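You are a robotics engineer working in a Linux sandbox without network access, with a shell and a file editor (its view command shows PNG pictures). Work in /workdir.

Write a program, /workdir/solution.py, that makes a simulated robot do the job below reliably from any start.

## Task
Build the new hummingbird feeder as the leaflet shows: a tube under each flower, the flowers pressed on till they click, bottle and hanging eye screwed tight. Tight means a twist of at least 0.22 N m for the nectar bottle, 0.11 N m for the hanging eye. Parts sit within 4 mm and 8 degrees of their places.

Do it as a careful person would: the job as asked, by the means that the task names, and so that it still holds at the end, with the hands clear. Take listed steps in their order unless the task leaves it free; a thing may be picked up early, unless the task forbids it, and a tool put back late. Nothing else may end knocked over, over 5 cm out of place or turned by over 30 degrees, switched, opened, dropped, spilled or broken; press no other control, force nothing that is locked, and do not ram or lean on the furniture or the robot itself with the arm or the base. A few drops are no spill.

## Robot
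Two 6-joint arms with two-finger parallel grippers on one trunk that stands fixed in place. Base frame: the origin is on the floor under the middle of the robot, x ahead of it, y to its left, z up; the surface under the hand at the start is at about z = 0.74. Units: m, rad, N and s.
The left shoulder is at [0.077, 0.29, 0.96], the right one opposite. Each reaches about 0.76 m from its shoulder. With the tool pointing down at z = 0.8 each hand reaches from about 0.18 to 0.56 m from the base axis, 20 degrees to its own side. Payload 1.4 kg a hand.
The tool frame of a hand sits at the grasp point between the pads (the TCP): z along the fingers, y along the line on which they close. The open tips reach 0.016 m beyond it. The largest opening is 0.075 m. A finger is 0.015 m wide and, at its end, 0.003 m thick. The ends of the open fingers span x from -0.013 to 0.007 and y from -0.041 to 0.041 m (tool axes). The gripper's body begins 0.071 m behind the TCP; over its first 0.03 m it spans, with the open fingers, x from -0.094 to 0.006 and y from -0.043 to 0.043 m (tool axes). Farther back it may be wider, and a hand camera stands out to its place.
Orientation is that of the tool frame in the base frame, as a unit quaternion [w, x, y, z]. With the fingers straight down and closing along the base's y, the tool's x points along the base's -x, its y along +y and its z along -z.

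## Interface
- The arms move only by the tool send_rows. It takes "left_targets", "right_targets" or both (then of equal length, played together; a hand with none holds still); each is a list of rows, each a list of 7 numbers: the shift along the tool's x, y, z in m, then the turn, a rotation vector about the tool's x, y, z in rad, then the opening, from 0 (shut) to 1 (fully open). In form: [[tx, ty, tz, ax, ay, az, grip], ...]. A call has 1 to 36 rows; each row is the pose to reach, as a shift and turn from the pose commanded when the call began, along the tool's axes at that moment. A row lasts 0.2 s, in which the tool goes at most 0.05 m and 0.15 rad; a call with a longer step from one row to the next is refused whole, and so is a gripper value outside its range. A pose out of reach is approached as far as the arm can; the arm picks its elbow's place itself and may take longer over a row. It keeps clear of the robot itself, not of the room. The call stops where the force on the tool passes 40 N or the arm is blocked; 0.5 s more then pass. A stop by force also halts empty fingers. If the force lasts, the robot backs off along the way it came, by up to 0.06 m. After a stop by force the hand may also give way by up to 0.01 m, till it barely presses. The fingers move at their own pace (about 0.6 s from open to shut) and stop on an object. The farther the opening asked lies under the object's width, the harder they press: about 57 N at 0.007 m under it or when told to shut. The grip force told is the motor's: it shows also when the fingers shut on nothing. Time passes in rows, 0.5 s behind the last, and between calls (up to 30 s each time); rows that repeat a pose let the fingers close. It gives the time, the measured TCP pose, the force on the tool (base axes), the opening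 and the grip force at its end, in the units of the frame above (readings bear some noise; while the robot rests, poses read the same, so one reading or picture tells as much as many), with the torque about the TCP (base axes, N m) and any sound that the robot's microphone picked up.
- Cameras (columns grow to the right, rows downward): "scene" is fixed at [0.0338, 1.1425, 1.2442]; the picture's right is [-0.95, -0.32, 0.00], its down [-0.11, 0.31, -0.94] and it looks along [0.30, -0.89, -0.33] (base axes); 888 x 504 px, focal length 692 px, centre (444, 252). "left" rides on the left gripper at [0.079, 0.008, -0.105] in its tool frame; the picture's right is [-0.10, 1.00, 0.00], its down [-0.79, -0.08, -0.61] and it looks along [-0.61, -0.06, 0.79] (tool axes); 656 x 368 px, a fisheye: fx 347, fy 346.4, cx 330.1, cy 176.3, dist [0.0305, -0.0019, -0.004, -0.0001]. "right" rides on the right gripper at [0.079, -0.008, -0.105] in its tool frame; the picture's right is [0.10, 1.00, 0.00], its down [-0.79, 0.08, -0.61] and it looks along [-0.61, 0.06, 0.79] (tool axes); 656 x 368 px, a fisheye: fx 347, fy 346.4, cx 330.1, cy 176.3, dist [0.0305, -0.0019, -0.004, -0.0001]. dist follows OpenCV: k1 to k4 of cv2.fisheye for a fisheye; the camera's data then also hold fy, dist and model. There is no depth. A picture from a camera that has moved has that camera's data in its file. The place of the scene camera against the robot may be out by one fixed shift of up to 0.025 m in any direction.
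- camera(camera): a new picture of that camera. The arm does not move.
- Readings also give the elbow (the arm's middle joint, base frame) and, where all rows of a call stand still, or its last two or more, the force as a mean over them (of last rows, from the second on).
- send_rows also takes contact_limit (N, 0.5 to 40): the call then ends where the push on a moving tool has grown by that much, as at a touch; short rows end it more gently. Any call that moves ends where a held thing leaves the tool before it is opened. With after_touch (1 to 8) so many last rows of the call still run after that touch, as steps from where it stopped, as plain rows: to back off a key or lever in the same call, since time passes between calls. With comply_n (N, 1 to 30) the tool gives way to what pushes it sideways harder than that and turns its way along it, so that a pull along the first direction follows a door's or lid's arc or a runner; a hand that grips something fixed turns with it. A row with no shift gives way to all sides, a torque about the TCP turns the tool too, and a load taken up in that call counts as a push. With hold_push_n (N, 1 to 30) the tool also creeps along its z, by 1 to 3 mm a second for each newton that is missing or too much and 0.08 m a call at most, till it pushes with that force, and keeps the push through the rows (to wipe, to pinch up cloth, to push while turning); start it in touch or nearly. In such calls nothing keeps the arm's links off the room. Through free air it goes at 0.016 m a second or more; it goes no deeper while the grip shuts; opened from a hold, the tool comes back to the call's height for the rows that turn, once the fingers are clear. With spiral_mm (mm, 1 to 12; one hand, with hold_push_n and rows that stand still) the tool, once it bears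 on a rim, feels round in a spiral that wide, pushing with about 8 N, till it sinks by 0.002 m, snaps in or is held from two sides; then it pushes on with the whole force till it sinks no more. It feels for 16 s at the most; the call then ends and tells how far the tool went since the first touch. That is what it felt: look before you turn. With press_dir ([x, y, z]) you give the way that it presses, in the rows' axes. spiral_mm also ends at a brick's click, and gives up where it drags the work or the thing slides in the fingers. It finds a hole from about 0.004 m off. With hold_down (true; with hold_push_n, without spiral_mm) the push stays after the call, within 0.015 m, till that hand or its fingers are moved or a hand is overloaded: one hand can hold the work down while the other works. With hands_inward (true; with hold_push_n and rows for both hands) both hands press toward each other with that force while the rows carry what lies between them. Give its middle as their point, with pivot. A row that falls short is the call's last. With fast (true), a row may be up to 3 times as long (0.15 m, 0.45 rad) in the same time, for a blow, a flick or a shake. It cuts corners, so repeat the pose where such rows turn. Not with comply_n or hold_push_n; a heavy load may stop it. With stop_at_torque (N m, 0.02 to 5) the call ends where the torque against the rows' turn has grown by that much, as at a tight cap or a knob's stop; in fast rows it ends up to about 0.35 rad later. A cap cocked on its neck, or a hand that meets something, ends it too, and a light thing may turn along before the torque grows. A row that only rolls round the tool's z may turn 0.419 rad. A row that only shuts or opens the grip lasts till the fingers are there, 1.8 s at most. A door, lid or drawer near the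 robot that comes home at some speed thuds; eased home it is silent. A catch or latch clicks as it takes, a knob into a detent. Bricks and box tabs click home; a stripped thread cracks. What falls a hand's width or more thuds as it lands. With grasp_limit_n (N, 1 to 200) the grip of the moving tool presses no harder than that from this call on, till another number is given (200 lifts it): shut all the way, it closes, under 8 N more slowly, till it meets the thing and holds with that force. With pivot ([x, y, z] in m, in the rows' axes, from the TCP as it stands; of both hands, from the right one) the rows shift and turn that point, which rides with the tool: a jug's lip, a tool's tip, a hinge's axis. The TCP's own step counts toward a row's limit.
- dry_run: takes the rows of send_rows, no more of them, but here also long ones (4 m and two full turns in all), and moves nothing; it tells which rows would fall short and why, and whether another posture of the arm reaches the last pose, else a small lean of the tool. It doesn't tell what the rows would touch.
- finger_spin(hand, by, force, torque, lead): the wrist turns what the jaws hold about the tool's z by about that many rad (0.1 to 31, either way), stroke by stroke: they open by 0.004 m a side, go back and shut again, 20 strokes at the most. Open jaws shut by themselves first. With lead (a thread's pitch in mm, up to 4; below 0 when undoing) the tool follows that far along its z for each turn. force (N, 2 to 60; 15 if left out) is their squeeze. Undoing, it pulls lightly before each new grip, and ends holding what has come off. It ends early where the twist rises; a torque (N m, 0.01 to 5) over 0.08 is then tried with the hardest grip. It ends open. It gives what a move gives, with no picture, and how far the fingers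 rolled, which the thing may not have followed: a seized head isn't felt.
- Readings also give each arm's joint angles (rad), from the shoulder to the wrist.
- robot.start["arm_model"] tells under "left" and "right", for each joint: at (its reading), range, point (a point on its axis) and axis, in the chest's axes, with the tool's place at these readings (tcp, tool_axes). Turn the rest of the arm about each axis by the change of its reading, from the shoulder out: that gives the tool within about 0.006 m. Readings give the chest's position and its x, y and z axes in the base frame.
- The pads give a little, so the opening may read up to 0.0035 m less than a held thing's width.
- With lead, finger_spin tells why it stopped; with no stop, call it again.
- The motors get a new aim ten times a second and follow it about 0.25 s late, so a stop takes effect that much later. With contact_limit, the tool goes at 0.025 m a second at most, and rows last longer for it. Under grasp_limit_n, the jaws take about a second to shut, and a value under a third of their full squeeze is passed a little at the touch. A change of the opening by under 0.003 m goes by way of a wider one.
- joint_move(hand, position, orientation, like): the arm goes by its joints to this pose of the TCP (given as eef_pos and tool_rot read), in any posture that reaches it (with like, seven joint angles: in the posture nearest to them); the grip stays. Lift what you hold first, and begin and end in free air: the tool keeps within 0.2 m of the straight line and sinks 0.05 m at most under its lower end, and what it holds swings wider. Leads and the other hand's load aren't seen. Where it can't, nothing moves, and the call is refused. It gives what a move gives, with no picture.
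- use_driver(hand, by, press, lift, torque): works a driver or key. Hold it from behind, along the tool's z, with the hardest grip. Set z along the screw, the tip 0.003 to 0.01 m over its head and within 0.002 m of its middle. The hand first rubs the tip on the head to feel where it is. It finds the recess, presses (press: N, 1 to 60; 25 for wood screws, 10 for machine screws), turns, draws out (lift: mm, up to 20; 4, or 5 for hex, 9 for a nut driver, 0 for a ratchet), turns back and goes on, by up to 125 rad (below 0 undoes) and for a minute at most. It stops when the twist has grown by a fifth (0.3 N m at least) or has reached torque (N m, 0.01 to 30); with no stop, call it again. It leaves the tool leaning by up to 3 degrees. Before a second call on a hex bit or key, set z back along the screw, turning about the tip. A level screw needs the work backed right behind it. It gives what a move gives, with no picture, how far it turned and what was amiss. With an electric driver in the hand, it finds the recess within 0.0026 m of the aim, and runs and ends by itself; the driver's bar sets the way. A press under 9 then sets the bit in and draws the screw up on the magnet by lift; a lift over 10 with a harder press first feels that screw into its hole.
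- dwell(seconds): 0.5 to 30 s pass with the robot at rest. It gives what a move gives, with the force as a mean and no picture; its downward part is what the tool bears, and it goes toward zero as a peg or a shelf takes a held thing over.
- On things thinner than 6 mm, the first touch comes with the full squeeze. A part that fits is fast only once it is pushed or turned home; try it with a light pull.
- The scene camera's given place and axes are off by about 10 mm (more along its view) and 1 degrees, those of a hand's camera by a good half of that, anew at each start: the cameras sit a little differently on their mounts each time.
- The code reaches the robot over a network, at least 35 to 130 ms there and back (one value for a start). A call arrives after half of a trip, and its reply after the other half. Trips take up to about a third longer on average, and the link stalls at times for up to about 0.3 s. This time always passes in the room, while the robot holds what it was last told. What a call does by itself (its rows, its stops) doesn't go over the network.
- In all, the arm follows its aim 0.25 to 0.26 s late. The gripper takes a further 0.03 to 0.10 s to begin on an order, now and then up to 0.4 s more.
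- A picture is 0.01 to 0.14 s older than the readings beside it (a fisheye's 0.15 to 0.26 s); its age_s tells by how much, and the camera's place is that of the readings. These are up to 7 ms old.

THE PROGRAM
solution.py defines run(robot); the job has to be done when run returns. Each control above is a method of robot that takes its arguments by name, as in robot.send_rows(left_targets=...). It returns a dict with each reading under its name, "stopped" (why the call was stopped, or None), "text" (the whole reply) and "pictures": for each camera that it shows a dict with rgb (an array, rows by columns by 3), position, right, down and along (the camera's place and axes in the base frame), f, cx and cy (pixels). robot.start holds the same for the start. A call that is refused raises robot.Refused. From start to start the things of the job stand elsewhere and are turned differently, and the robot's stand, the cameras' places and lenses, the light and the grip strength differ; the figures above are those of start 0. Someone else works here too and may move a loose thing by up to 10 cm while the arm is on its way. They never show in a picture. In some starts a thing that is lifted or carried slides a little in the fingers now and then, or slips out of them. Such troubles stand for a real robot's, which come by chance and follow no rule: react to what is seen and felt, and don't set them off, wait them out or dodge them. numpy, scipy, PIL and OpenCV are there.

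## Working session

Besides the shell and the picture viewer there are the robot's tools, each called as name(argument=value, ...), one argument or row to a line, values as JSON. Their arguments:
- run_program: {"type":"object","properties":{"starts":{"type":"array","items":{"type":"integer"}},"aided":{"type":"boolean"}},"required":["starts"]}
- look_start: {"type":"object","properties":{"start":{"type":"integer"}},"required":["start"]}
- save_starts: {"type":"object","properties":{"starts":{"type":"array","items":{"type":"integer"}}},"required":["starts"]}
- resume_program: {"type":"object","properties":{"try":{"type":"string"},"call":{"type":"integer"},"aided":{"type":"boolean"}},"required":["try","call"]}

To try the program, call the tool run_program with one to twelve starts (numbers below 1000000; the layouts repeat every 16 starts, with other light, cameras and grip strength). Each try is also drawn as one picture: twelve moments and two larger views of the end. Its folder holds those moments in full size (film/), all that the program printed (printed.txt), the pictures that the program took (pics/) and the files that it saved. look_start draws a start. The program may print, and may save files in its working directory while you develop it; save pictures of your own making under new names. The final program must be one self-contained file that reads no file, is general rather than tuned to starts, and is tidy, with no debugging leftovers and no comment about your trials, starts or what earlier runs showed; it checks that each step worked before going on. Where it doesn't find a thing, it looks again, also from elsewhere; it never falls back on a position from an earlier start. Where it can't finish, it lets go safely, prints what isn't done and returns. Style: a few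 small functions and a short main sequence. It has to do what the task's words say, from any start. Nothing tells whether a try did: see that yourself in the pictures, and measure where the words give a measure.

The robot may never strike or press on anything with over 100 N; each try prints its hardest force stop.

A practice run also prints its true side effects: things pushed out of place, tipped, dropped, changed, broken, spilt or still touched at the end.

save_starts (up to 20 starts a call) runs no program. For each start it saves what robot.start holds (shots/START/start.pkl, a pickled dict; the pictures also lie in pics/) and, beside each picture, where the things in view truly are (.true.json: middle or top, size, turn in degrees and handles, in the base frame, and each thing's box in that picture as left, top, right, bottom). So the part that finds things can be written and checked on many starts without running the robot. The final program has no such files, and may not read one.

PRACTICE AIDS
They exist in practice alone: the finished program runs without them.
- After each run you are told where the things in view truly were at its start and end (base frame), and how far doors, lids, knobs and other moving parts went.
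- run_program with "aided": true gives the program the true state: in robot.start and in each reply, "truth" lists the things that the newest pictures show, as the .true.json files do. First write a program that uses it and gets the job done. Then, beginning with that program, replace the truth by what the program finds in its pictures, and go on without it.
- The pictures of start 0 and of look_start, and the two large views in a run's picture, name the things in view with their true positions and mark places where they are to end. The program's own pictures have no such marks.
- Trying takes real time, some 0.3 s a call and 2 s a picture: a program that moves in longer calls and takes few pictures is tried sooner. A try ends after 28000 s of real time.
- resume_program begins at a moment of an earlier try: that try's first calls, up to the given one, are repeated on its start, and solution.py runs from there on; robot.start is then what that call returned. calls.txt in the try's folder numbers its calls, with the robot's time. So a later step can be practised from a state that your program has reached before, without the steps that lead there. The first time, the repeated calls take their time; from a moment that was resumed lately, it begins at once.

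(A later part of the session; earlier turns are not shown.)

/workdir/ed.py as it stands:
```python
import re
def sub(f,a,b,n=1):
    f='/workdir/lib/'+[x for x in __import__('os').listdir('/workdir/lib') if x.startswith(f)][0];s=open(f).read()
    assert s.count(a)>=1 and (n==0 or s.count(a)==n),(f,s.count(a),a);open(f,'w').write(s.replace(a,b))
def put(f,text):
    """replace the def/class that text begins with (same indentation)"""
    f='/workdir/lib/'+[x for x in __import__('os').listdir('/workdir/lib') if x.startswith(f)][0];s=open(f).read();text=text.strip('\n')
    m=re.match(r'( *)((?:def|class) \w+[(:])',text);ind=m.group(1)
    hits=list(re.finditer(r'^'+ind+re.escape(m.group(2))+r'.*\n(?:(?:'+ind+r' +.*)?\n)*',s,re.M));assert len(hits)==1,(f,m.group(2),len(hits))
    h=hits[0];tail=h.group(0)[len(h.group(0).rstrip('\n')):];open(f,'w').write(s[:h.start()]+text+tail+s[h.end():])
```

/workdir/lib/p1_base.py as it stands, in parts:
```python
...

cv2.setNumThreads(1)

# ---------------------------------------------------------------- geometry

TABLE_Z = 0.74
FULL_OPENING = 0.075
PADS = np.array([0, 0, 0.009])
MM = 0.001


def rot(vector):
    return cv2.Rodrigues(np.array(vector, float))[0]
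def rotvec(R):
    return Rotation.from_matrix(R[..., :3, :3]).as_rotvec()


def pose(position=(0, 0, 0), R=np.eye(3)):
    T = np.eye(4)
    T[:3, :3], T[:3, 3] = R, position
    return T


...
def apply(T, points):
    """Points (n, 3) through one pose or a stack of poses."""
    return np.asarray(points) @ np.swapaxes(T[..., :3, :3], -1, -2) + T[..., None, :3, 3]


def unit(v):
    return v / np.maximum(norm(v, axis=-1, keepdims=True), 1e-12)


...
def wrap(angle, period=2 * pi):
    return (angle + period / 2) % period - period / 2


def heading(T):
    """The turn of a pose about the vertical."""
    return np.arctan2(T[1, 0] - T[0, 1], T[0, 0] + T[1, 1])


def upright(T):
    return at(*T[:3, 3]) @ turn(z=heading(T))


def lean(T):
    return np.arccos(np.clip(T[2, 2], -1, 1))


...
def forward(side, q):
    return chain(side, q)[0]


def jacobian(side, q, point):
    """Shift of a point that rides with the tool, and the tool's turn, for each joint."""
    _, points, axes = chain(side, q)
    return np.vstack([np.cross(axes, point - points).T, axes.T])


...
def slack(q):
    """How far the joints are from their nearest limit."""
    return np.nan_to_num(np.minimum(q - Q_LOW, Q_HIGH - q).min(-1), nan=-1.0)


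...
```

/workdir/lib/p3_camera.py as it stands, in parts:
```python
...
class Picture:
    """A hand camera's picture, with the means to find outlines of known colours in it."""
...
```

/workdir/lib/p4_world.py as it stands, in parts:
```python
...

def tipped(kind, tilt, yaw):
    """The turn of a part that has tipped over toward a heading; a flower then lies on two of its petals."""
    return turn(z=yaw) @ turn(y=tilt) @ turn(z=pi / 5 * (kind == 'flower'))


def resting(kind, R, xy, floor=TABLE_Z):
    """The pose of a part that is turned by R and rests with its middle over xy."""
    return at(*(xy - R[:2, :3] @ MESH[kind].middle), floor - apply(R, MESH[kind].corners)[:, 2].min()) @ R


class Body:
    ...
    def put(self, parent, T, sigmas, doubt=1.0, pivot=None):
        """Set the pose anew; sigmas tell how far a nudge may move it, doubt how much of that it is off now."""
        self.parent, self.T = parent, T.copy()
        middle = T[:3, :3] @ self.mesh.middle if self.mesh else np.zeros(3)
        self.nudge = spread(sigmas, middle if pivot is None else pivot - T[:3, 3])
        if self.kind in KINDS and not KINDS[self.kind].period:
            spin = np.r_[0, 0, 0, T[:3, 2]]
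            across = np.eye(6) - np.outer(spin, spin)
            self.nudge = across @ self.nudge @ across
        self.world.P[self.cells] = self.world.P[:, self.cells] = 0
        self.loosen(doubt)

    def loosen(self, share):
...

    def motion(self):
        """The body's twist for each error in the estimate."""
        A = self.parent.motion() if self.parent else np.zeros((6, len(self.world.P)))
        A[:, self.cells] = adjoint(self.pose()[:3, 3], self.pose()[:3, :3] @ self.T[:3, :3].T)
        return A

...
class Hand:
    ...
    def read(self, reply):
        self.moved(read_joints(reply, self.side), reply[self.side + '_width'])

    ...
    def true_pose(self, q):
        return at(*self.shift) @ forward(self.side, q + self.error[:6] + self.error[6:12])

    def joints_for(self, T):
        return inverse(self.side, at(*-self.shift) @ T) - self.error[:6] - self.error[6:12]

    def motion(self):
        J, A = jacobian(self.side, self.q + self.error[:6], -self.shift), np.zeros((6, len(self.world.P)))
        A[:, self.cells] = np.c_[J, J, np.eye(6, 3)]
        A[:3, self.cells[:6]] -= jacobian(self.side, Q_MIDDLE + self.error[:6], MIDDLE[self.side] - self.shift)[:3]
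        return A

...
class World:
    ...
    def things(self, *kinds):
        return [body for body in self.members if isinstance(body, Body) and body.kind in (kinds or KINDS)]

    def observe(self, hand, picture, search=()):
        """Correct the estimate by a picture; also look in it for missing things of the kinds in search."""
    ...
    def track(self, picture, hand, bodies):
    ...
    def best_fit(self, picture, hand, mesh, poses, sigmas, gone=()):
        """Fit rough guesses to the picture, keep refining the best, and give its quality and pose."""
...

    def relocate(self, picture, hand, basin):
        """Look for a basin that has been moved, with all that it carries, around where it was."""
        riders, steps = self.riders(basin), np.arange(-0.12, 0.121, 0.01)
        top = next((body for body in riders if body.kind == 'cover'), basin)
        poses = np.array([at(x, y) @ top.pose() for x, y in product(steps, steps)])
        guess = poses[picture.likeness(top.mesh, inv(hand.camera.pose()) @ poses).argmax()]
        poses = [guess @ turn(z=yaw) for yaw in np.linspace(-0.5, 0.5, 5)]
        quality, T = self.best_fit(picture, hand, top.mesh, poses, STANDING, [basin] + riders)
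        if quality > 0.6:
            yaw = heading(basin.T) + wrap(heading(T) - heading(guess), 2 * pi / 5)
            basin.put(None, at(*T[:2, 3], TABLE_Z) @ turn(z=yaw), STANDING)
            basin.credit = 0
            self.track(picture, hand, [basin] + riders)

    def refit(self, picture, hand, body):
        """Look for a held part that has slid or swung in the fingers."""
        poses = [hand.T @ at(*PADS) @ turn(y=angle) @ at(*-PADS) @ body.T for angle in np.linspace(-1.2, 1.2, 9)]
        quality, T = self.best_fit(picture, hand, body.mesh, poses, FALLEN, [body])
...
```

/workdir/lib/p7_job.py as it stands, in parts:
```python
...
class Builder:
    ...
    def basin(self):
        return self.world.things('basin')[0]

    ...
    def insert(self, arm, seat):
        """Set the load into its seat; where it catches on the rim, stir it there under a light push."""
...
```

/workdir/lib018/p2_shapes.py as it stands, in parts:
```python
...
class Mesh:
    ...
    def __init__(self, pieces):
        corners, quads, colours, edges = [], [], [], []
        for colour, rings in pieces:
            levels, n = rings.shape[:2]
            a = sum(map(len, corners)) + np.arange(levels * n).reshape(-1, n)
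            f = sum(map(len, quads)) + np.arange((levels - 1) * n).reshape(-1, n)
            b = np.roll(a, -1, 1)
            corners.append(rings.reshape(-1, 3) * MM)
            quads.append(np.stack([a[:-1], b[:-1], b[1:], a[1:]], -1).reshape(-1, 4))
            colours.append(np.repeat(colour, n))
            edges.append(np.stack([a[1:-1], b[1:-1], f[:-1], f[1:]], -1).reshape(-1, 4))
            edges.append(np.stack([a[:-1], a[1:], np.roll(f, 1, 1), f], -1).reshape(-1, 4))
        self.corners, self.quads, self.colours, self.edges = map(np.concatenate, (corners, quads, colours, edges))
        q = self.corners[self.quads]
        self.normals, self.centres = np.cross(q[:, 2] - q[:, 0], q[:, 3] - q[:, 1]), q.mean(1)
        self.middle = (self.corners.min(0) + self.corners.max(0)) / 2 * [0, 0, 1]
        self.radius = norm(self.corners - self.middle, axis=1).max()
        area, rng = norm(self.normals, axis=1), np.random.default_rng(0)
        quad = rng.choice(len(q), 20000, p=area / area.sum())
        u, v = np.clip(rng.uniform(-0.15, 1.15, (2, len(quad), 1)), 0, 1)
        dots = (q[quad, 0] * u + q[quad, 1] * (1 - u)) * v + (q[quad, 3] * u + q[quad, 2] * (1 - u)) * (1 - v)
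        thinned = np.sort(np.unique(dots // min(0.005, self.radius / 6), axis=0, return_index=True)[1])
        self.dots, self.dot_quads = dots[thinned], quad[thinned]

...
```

```bash
cd /workdir; cat > lib/p5_plan.py <<'E'
# ---------------------------------------------------------------- planning

ALL_ROUND = np.arange(24) * pi / 12
TILTS = np.radians([*range(-49, 50, 7), 52, 54.5, 56.5])
# The lowest corners of the camera and the palm.
BODY_CORNERS = np.array([(x, y * sign, z) for sign in (1, -1)
                         for x, y, z in ((106, 20, -124), (90, 20, -103), (-94, 43, -68), (6, 43, -68))]) * MM
# The robot's own plate and shoulders.
ROBOT = np.array([*product((0.09, 0.12, 0.15), np.arange(-0.45, 0.46, 0.01), (0.81, 0.835, 0.86)),
                  *[(x + dx, y + dy, z) for x, y, _ in SHOULDER.values()
                    for dx, dy in arc(0.068) for z in np.arange(0.87, 1.1, 0.02)]])

# How a part is held: the height on its axis, the directions in which the pads may close,
# its width there (mm), and a cost for a hold that is only second best.
HOLDS = {
    'basin': [(57, ALL_ROUND, 18, 0)],
    'cover': [(14.5, ALL_ROUND, 37.6, 0)],
    'tube': [(27, ALL_ROUND, 14.3, 0)],
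    'flower': [(14, np.arange(10) * pi / 5, 30, 0), (14, (np.arange(10) + 0.5) * pi / 5, 31, 0.5)],
    'perch': [(37, (pi / 2, -pi / 2), 56, 0), (36, (0, pi), 7.7, 0.8)],
    'ring': [(3, ALL_ROUND, 35.5, 0)],
    'bottle': [(72, ALL_ROUND, 56, 0)],
    'moat': [(21, ALL_ROUND, 51.5, 0)],
    'eye': [(26, (pi / 2, -pi / 2), 5, 0), (26, (0, pi), 28, 0.25)],
}
Grasp = namedtuple('Grasp', 'T width tilt cost')
Goals = namedtuple('Goals', 'poses costs')
Plan = namedtuple('Plan', 'cost body side grasp opening goals')
# The tool's pose about the point that it holds, for each tilt.
APPROACHES = np.array([turn(y=-tilt) @ DOWN @ at(0.001 - 0.003 * np.sin(tilt), 0, -PADS[2]) for tilt in TILTS])


def unknown_dots(world):
    """A steep hill over every large place far back where neither bare table nor a known thing has shown."""
    unknown = cv2.morphologyEx(1 - world.bare, cv2.MORPH_CLOSE, np.ones((5, 5))) & (1 - footprints(world.things(), 0.02))
    unknown = cv2.morphologyEx(unknown, cv2.MORPH_OPEN, np.ones((11, 11)))
    unknown[(MAP_POINTS[..., 0] < 0.5) | (abs(MAP_POINTS[..., 1]) > 0.52)] = 0
    height = cv2.distanceTransform(unknown, cv2.DIST_L2, 3) * CELL * 3
    return (MAP_POINTS + height[..., None] * [0, 0, 1])[(height > 0) & (height < 0.3)][::3]


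def footprints(bodies, margin):
    taken = np.zeros(MAP_CELLS, np.uint8)
    for body in bodies:
        cells = ((body.dots()[:, :2] - MAP_CORNER) / CELL).round().astype(int)
        taken[tuple(np.clip(cells, 0, np.array(MAP_CELLS) - 1).T)] = 1
    return (cv2.distanceTransform(1 - taken, cv2.DIST_L2, 3) * CELL <= margin).astype(np.uint8)


def obstacles(world, moving=None):
    """Dots on everything but what the hands hold, the thing that is to be moved and what rides on it."""
    fixed = [body for body in world.things()
             if not isinstance(body.parent, Hand) and not (moving and moving in (body, body.parent))]
    return np.vstack([ROBOT, unknown_dots(world), *[body.dots() for body in fixed]])


def tip_corners(opening):
    return np.array([(x, y * (opening / 2 + 0.003), 0.016) for x, y in product((0.006, -0.005), (1, -1))])


def hand_gap(T, opening, dots):
    """The gap between the dots and the fingers, palm and camera of a hand at T."""
    x, y, z = apply(inv(T), dots).T
    y = abs(y)
    outer = opening / 2 + np.interp(z, (-0.06, -0.011, 0.016), (0.026, 0.0076, 0.003))
    fingers = np.max([x - 0.006, z - 0.016, -0.06 - z, 0.7 * (z - x - 0.021), opening / 2 - 0.01 - y, y - outer], 0)
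    palm = np.max([x - 0.009, -0.1 - x, z + 0.06, -0.25 - z, y - 0.053], 0)
    camera = np.max([x - 0.108, -x, z + 0.1, -0.17 - z, 0.79 * x + 0.61 * z - 0.01, y - 0.028], 0)
    return min(fingers.min(), palm.min(), camera.min())


def load_gap(T, mesh, dots):
    x, y, z = apply(inv(T), dots).T
    return np.max([np.hypot(x, y) - mesh.girth, -z, z - 2 * mesh.middle[2]], 0).min()


def clearance(hand, T, opening, dots, load=None):
    """The gap between a hand at T, with its load, and the dots, the table and the zone that the robot keeps out of."""
    gaps = [hand_gap(T, opening, dots), apply(T, BODY_CORNERS)[:, 2].min() - TABLE_Z,
            12 * (apply(T, tip_corners(opening))[:, 2].min() - TABLE_Z + 0.001)]
    if T[0, 3] < 0.33 and slack(hand.joints_for(T)) > 0:
        gaps.append(hand_gap(forward(hand.side, hand.joints_for(T)), opening, ROBOT) - 0.016)
    if load:
        gaps.append(load_gap(T @ load.T, load.mesh, dots))
    return min(gaps)


def crowding(gap):
    return np.inf if gap < 0.001 else 3 * max(1 - gap / 0.012, 0) ** 2


def grasps(kind, T):
    """Tool poses that hold a part at pose T, with the pads closing as level as the surface under it demands."""
    floor = max(apply(T, MESH[kind].corners)[:, 2].min(), TABLE_Z)
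    for height, directions, width, cost in HOLDS[kind]:
        point, width = apply(T, [[0, 0, height * MM]])[0], width * MM
        slope = np.clip((point[2] - floor - 0.008) / (width / 2 + 0.012), 0.2, 0.55)
        for x, y, z in np.c_[np.cos(directions), np.sin(directions)] @ T[:3, :2].T:
            if abs(z) < slope:
                tools = at(*point) @ turn(z=np.arctan2(-x, y)) @ turn(x=np.arcsin(z)) @ APPROACHES
                tools[:, 2, 3] += np.maximum(floor + 0.001 - apply(tools, tip_corners(width + 0.012))[..., 2].min(1), 0)
                yield from (Grasp(tool, width, tilt, cost + 2 * abs(z)) for tool, tilt in zip(tools, TILTS))


def backed_off(T, distance):
    return at(*unit([0, 0, 1] - T[:3, 2]) * distance) @ T


def strain(hand, T):
    """A cost that grows near the arm's limits and is endless beyond them."""
    q = hand.joints_for(T)
    cost = 0.1 * q[..., 5] ** 2 + np.maximum(0.3 - slack(q), 0) * 2 + np.maximum(0.9 - q[..., 2], 0) * 1.5
    return np.where((slack(q) > 0.06) & (q[..., 2] > 0.42), cost, np.inf)


def distrust(hand, T):
    """A cost near the poses in which things have gone wrong."""
    scale = np.array([0.6, 0.6, 0.6, 0.06])
    return sum(1.2 * np.exp(-(((T - setback) / scale) ** 2).sum((-1, -2))) for setback in hand.setbacks)


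def awkwardness(hand, T):
    """The cost of working at a pose, which also grows with the tool's tilt."""
    tilt = np.arctan2(-T[..., 2, 0], -T[..., 2, 2])
    return strain(hand, T) + np.minimum(0.2 * strain(hand, at(z=0.02) @ T), 2) + (tilt - 0.15) ** 2 + distrust(hand, T)


def cheapest(plans):
    return min(filter(None, plans), key=lambda plan: plan[0], default=None)


def easiest_place(hand, places, costs, width, dots, limit=np.inf):
    """The cost and index of the best of some tool poses at which to let go, if it is under the limit."""
    best = limit, None
    for k in np.argsort(costs)[:40]:
        if costs[k] < best[0] - 0.05:
            gap = clearance(hand, at(z=0.007) @ places[k], width + 0.01, dots)
            best = cheapest([best, (costs[k] + crowding(2 * gap), k)])
    return best


def easiest_goal(world, hand, body, goals):
    """The index of the goal to which the hand best takes what it holds, or None."""
    places = goals.poses @ inv(body.T)
    return easiest_place(hand, places, awkwardness(hand, places) + goals.costs, hand.width, obstacles(world, body))[1]


def plan_transfer(world, body, start, goals, dots):
    """The easiest arm and grasp for moving a part from a pose to one of the goals."""
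    best, options = Plan(np.inf, *[None] * 5), list(grasps(body.kind, start))
    picks = np.reshape([grasp.T for grasp in options], (-1, 4, 4))
    for hand in world.hands.values():
        costs = awkwardness(hand, picks) + [grasp.cost for grasp in options]
        usable = np.flatnonzero(costs < best.cost)
        places = goals.poses @ inv(start) @ picks[usable, None]
        costs = costs[usable, None] + awkwardness(hand, places) + goals.costs
        for tried, k in enumerate(np.argsort(costs.min(1))):
            if costs[k].min() + 0.02 * tried >= best.cost:
                break
            grasp = options[usable[k]]
            tight, opening = min((crowding(clearance(hand, grasp.T, grasp.width + spare, dots)) + risk, grasp.width + spare)
                                 for spare, risk in ((0.009, 2), (0.013, 0.6), (0.019, 0)))
            tight += max(crowding(clearance(hand, backed_off(grasp.T, way), opening, dots)) for way in (0.02, 0.045))
            cost, goal = easiest_place(hand, places[k], costs[k] + tight, grasp.width, dots, best.cost)
            if goal is not None:
                best = Plan(cost, body, hand.side, grasp, opening, goals)
    return best if best.body else None


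def free_spots(world, body, centre, count):
    """Places on the bare table with room around them for the body, the nearest to a point first."""
    others = [other for other in world.things() if body not in (other, other.parent)]
    table = cv2.morphologyEx(world.bare | footprints(world.things(), 0.02), cv2.MORPH_CLOSE, np.ones((7, 7)))
    room = cv2.distanceTransform(table, cv2.DIST_L2, 3) * CELL > max(0.75 * body.mesh.girth, 0.07)
    points, spots = MAP_POINTS[room & (footprints(others, max(body.mesh.radius + 0.015, 0.05)) == 0)][:, :2], []
    while len(points) and len(spots) < count:
        spots.append(points[norm(points - centre, axis=1).argmin()])
        points = points[norm(points - spots[-1], axis=1) > 0.08]
    return spots


def table_stops(world, body, centre):
    """Poses in which the part could be left on free places near a point; slim parts stand badly."""
    tilts = (0, pi / 2) if len(KINDS[body.kind].tilts) > 1 else (0,)
    spins = FIVE if lean(body.pose()) > 2.5 else FIVE[:1]
    stops = [(resting(body.kind, tipped(body.kind, tilt, yaw) @ spin, spot),
              2 * norm(spot - centre) + 4 * (body.kind in ('tube', 'perch') and not tilt))
             for spot, tilt, yaw, spin in product(free_spots(world, body, centre, 8 - len(spins)), tilts, ALL_ROUND[::2], spins)]
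    if not stops:
        raise Hopeless('there is no room on the table')
    return Goals(*map(np.array, zip(*stops)))


def plan_relay(world, body, goals):
    """The first move of the easiest way to a goal that leads over one or two stops on the table."""
    dots = obstacles(world, body)
    stops = table_stops(world, body, np.array([0.42, np.clip(body.pose()[1, 3], -0.2, 0.2)]))
    for _ in range(2):
        onward = [plan_transfer(world, body, stop, goals, dots) for stop in stops.poses]
        useful = [k for k, plan in enumerate(onward) if plan]
        if not useful:
            return None
        goals = Goals(stops.poses[useful], stops.costs[useful] + [1 + onward[k].cost for k in useful])
        plan = plan_transfer(world, body, body.pose(), goals, dots)
        if plan:
            return plan
    return None


def turned_about(axis, T, angles):
    """The pose T turned clockwise about the vertical through a point, by each of the angles."""
    return np.array([at(*axis) @ turn(z=-angle) @ at(*-axis) for angle in angles]) @ T


def sweep(hand, axis, T):
    """How far a hand at T can turn clockwise about the vertical through a point, up to half a turn."""
    angles = np.linspace(0, 3.1, 32)
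    return angles[max(np.cumprod(strain(hand, turned_about(axis, T, angles)) < 0.7).sum() - 1, 0)]


def plan_stroke(world, body):
    """The arm and grasp with which a part on its thread can be turned farthest."""
    plans, axis = [], body.pose()[:3, 3]
    for hand, grasp in product(world.hands.values(), grasps(body.kind, upright(body.pose()))):
        if 0.1 < grasp.tilt < 0.8 and strain(hand, grasp.T) < 0.8 and strain(hand, backed_off(grasp.T, 0.02)) < np.inf:
            cost = 2 * abs(grasp.tilt - 0.24) + grasp.cost + 3 * norm((hand.T - grasp.T)[:3, 3]) + distrust(hand, grasp.T)
            plans.append(Plan(cost - sweep(hand, axis, grasp.T), body, hand.side, grasp, max(grasp.width, 0.028) + 0.019, None))
    return cheapest(plans)


def stretched(hand, T, most=0.5):
    """Joint angles for a pose, with the tool leant outward about its tip by as much as reach demands."""
    axis = np.cross([0, 0, 1], unit((SHOULDER[hand.side] - T[:3, 3]) * [1, 1, 0]))
    for tilt in np.arange(0, most, 0.02):
        q = hand.joints_for(pose(T[:3, 3], rot(axis * tilt) @ T[:3, :3]))
        if slack(q) > 0.025 and q[2] > 0.38:
            return q
    return np.full(6, np.nan)


def straight(hand, start, end, step):
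    """Joint angles along the straight way between two tool poses."""
    shift, spin = end[:3, 3] - start[:3, 3], rotvec(end @ inv(start))
    shares = np.linspace(0, 1, int(max(norm(shift) / step, norm(spin) / 0.09)) + 2)[1:]
    return np.array([stretched(hand, pose(start[:3, 3] + shift * s, rot(spin * s) @ start[:3, :3])) for s in shares])


def raised(hand, T, height):
    """Joint angles for the pose lifted to a height, and drawn in toward the shoulder if reach demands."""
    inward = unit((SHOULDER[hand.side] - T[:3, 3]) * [1, 1, 0])
    for draw in np.arange(0, 0.45, 0.01):
        q = stretched(hand, at(*inward[:2] * draw, max(height - T[2, 3], 0)) @ T, min(0.05 + 5 * draw, 0.8))
        if slack(q) > 0 and q[2] > min(0.38 + 6 * (height - T[2, 3]), 0.7):
            break
    return q


def paced(corners):
    """Joint angles a row apart along straight ways between the corners; a stretched arm goes more slowly."""
    path = [corners[0]]
    for corner in corners[1:]:
        rows = 2
        while rows > 1:
            step = 0.085 * np.clip((path[-1][2] - 0.15) / 0.75, 0.4, 1)
            rows = int(abs((corner - path[-1]) * [1.3, 1.3, 1, 1, 1, 0.7]).max() / step) + 1
            path.append(path[-1] + (corner - path[-1]) / rows)
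    return np.array(path)


def plan_route(world, hand, end, opening, load):
    """The lowest way up, across and down that keeps the hand and its load well clear of everything."""
    dots, best = obstacles(world, load), (-np.inf, None)
    ends = [(T[:3, 3], clearance(hand, T, opening, dots, load)) for T in (hand.T, end)]
    for height in min(hand.T[2, 3], end[2, 3]) + np.arange(0, 0.3, 0.025):
        corners = [hand.q, raised(hand, hand.T, height), raised(hand, end, height), stretched(hand, end)]
        if np.isnan(corners).any():
            continue
        path = paced(corners)
        margin = min(clearance(hand, T, opening, dots, load)
                     - min(0.02, *[gap + 0.15 * norm(T[:3, 3] - p) - 0.003 for p, gap in ends])
                     for T in map(hand.true_pose, path))
        best = max(best, (margin, path), key=lambda pair: pair[0])
        if margin > 0:
            break
    return best[1]
E
cat > lib/p6_arm.py <<'E'
# ---------------------------------------------------------------- moving an arm

STIFFNESS = np.array([80, 80, 80, 40, 10, 10])
SAG = np.array([0, -5, -3.3, -1, 0, 0]) * MM
# Dying swings of the wrist, in units of its joints' friction.
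SHAKE = np.linspace([0, 0, 0, 2.3, 2.8, 2.8], [0, 0, 0, 0.9, 0.9, 0.9], 9) * (-1) ** np.arange(9)[:, None]


def friction(q):
    """How far each joint trails its command."""
    return np.array([8, 16 + 17 * abs(np.sin(q[1])), 15.4, 16, 14.3, 14.7]) * MM


class Arm:
    """Moves one hand to true poses, leading each joint by as much as its friction holds it back."""

    def __init__(self, robot, world, side):
        self.robot, self.world, self.side = robot, world, side
        self.command, self.opening = self.hand.q, FULL_OPENING
        self.sag, self.heard = SAG.copy(), ''

    @property
    def hand(self):
        return self.world.hands[self.side]

    @property
    def load(self):
        return next(iter(self.world.riders(self.hand)), None)

    def rows_to(self, commands):
        """Take up to a call's worth of joint commands off the list; steps that are too long for a row are split."""
        path = [self.command]
        while commands and len(path) <= 36 and abs(path[-1] - path[0])[[0, 4, 5]].sum() < 2.7:
            step, change = inv(forward(self.side, path[-1])) @ forward(self.side, commands[0]), commands[0] - path[-1]
            rows = int(max(norm(step[:3, 3]) / 0.045, norm(rotvec(step)) / 0.14, abs(change).max() / 0.2)) + 1
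            path.append(commands.pop(0) if rows == 1 else path[-1] + change / rows)
        return path[1:]

    def send(self, commands, opening=None, **options):
        """Play joint commands as rows; a new opening applies from half way on."""
        commands = list(np.clip(commands, Q_LOW + [0, 0, 0.3, 0.01, 0.01, 0.01], Q_HIGH - 0.01))
        openings = [self.opening] * (len(commands) // 2)
        self.opening = self.opening if opening is None else min(opening, FULL_OPENING)
        while commands:
            path = self.rows_to(commands)
            steps = [inv(forward(self.side, self.command)) @ forward(self.side, q) for q in path]
            rows = [np.r_[T[:3, 3], rotvec(T), (openings.pop() if openings else self.opening) / FULL_OPENING].tolist() for T in steps]
            reply = self.robot.send_rows(**{self.side + '_targets': rows}, **options)
            self.hand.read(reply)
            self.command = self.hand.q if reply['stopped'] else path[-1]
            self.heard += str(reply.get('heard', ''))
            if 'out of reach' in reply['text']:
                self.rest()
            if reply['stopped'] and 'torque' not in reply['stopped']:
                raise Mishap(reply['stopped'])
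            if reply['stopped']:
                break
        return reply

    def rest(self):
        """Command outright the pose that the hand is in; rows count from the command, so errors in it would add up."""
        q = np.clip(self.hand.q + self.sag, Q_LOW + 0.01, Q_HIGH - 0.01)
        T = forward(self.side, q)
        orientation = np.roll(Rotation.from_matrix(T[:3, :3]).as_quat(), 1)
        with suppress(self.robot.Refused):
            self.hand.read(self.robot.joint_move(hand=self.side, position=T[:3, 3].tolist(), orientation=orientation.tolist()))
            self.command = q

    def follow(self, path, hold=2, relax=True, push=0.0, twist=0.0, **options):
        """Go along joint angles, while the load bears down with a push (N) and clockwise with a twist (N m)."""
        if path is None or np.isnan(path).any():
            raise Mishap('there is no way to that pose')
        path = np.vstack([self.hand.q, path])
        lead, commands = np.zeros(6), []
        for before, q in zip(path, path[1:]):
            lead = np.clip(lead + (q - before) / 0.0015, -1, 1)
            commands.append(q + self.sag + lead * friction(q) + self.effort(q, push, twist) * (not relax))
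        end = path[-1] + self.sag + self.effort(path[-1], push, twist)
        return self.send(commands + [end + lead * friction(end)] * hold + [end] * relax, **options)

    def effort(self, q, push, twist):
        """How far the command must lie beyond the joints for such a push and twist."""
        q = q + self.hand.error[:6]
        foot = forward(self.side, q) @ (self.load.T if self.load else at(z=0.016))
        return -np.array([0, 0, push, 0, 0, twist]) @ jacobian(self.side, q, foot[:3, 3]) / STIFFNESS

    def move(self, T, step=0.01, **options):
        return self.follow(straight(self.hand, self.hand.T, T, step), **options)

    def rise(self, height):
        self.move(self.hand.true_pose(raised(self.hand, self.hand.T, self.hand.T[2, 3] + height)), 0.005)

    def travel(self, T, opening=None):
        route = plan_route(self.world, self.hand, T, max(opening or 0, self.hand.width), self.load)
        self.follow(route, opening=opening)
        self.rest()

    def turn(self, axis, angle, **options):
        angles = np.linspace(0, angle, int(angle / 0.1) + 2)[1:]
        return self.follow(self.hand.joints_for(turned_about(axis, self.hand.T, angles)), relax=False, **options)

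    def swing(self, T):
        """Turn the wrist to a pose nearby, while the fingertips keep to the straight way."""
        ends = self.hand.q, self.hand.joints_for(T)
        steps = int(abs(ends[1] - ends[0]).max() / 0.12) + 2
        poses = np.array([self.hand.true_pose(q) for q in np.linspace(*ends, steps)])
        poses[:, :3, 3] = np.linspace(self.hand.T[:3, 3], T[:3, 3], steps)
        self.follow([stretched(self.hand, T) for T in poses[1:]])

    def error(self, T, point):
        """The shift of a point of the tool, and the turn, that would bring the hand to T."""
        return (apply(T, [point]) - apply(self.hand.T, [point]))[0], rotvec(T @ inv(self.hand.T))

    def settle(self, T, point, across, height):
        """Bring a point of the tool to where it is at T: by the whole arm, then by the wrist alone."""
        for attempt in range(4):
            shift, spin = self.error(T, point)
            if abs(shift[2]) < height * (1 + attempt / 4) and norm(shift[:2]) < 0.004 and norm(spin[:2]) < 0.035:
                break
            self.move(T)
            self.sag += 0.25 * np.clip(self.command - self.sag - self.hand.q, -0.01, 0.01) * [0, 1, 1, 1, 0, 0]
        for attempt in range(2):
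            shift, spin = self.error(T, point)
            if norm(shift[:2]) > across * (1 + attempt / 2) or abs(spin[2]) > 0.015 + 10 * across:
                self.shake(T, point)

    def shake(self, T, point, push=0.0):
        """Shake the wrist free of its friction, so that a point of the tool comes to rest right over where it is at T."""
        q, (shift, spin) = self.hand.q, self.error(T, point)
        J = jacobian(self.side, q + self.hand.error[:6], apply(self.hand.T, [point])[0] - self.hand.shift)
        change = np.clip(np.linalg.solve(J[[0, 1, 5], 3:], [*shift[:2], spin[2]]), -0.05, 0.05)
        middle = np.r_[self.command[:3], (q + self.sag + self.effort(q, push, 0))[3:] + change - 0.002]
        self.send([*(middle + SHAKE * friction(q)), middle])

    def grip(self, opening):
        self.opening = min(opening, FULL_OPENING)
        self.send([self.command] * 2)

    def look(self, search=()):
        picture = Picture(self.robot.camera(camera=self.side)['pictures'][self.side]['rgb'])
        self.world.observe(self.hand, picture, search)
        return picture
E
python - <<'E'
import sys;sys.path.insert(0,'/workdir')
from ed import *
sub('p1','''cv2.setNumThreads(1)
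''','''cv2.setNumThreads(1)


class Mishap(Exception):
    """A step did not work out."""


class Hopeless(Exception):
    """A step cannot be done at all."""

''')
sub('p2',"        self.radius = norm(self.corners - self.middle, axis=1).max()\n","        self.radius, self.girth = norm(self.corners - self.middle, axis=1).max(), norm(self.corners[:, :2], axis=1).max()\n")
sub('p4',"    def motion(self):\n        \"\"\"The body's","    def dots(self):\n        return apply(self.pose(), self.mesh.dots)\n\n    def motion(self):\n        \"\"\"The body's")
put('p4','''
def tipped(kind, tilt, yaw):
    """The turn of a part that has tipped over toward a heading; a flower then lies on two petals and the eye flat."""
    return turn(z=yaw) @ turn(y=tilt) @ turn(z={'flower': pi / 5, 'eye': pi / 2}.get(kind, 0))
''')
sub('p4',"""            self.nudge = across @ self.nudge @ across
""","""            self.nudge = across @ self.nudge @ across
            x, y, _ = T[1, :3] if parent else np.cross([0, 0, 1], T[:3, 2]) @ T[:3, :3]
            self.T = T @ turn(z=np.arctan2(-x, y))
""")
put('p4','''
    def relocate(self, picture, hand, basin):
        """Look for a basin that has been moved, with all that it carries, around where it was."""
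        riders, steps, view = self.riders(basin), np.arange(-0.12, 0.121, 0.01), inv(hand.camera.pose())
        top = next((body for body in riders if body.kind == 'cover'), basin)
        poses = np.array([at(x, y) @ top.pose() for x, y in product(steps, steps)])
        guess = poses[picture.likeness(top.mesh, view @ poses).argmax()]
        poses = [guess @ turn(z=yaw) for yaw in np.linspace(-0.5, 0.5, 5)]
        quality, T = self.best_fit(picture, hand, top.mesh, poses, STANDING, [basin] + riders)
        if quality > 0.5:
            yaw = heading(basin.T) + wrap(heading(T) - heading(guess), 2 * pi / 5)
            poses = at(*T[:2, 3], TABLE_Z) @ turn(z=yaw) @ FIVE
            likeness = sum((picture.likeness(body.mesh, view @ poses @ body.T) for body in riders), 0.2 * np.eye(5)[0])
            basin.put(None, poses[likeness.argmax()], STANDING)
            basin.credit = 0
            self.track(picture, hand, [basin] + riders)
''')
E
```

```text
(no output)
```

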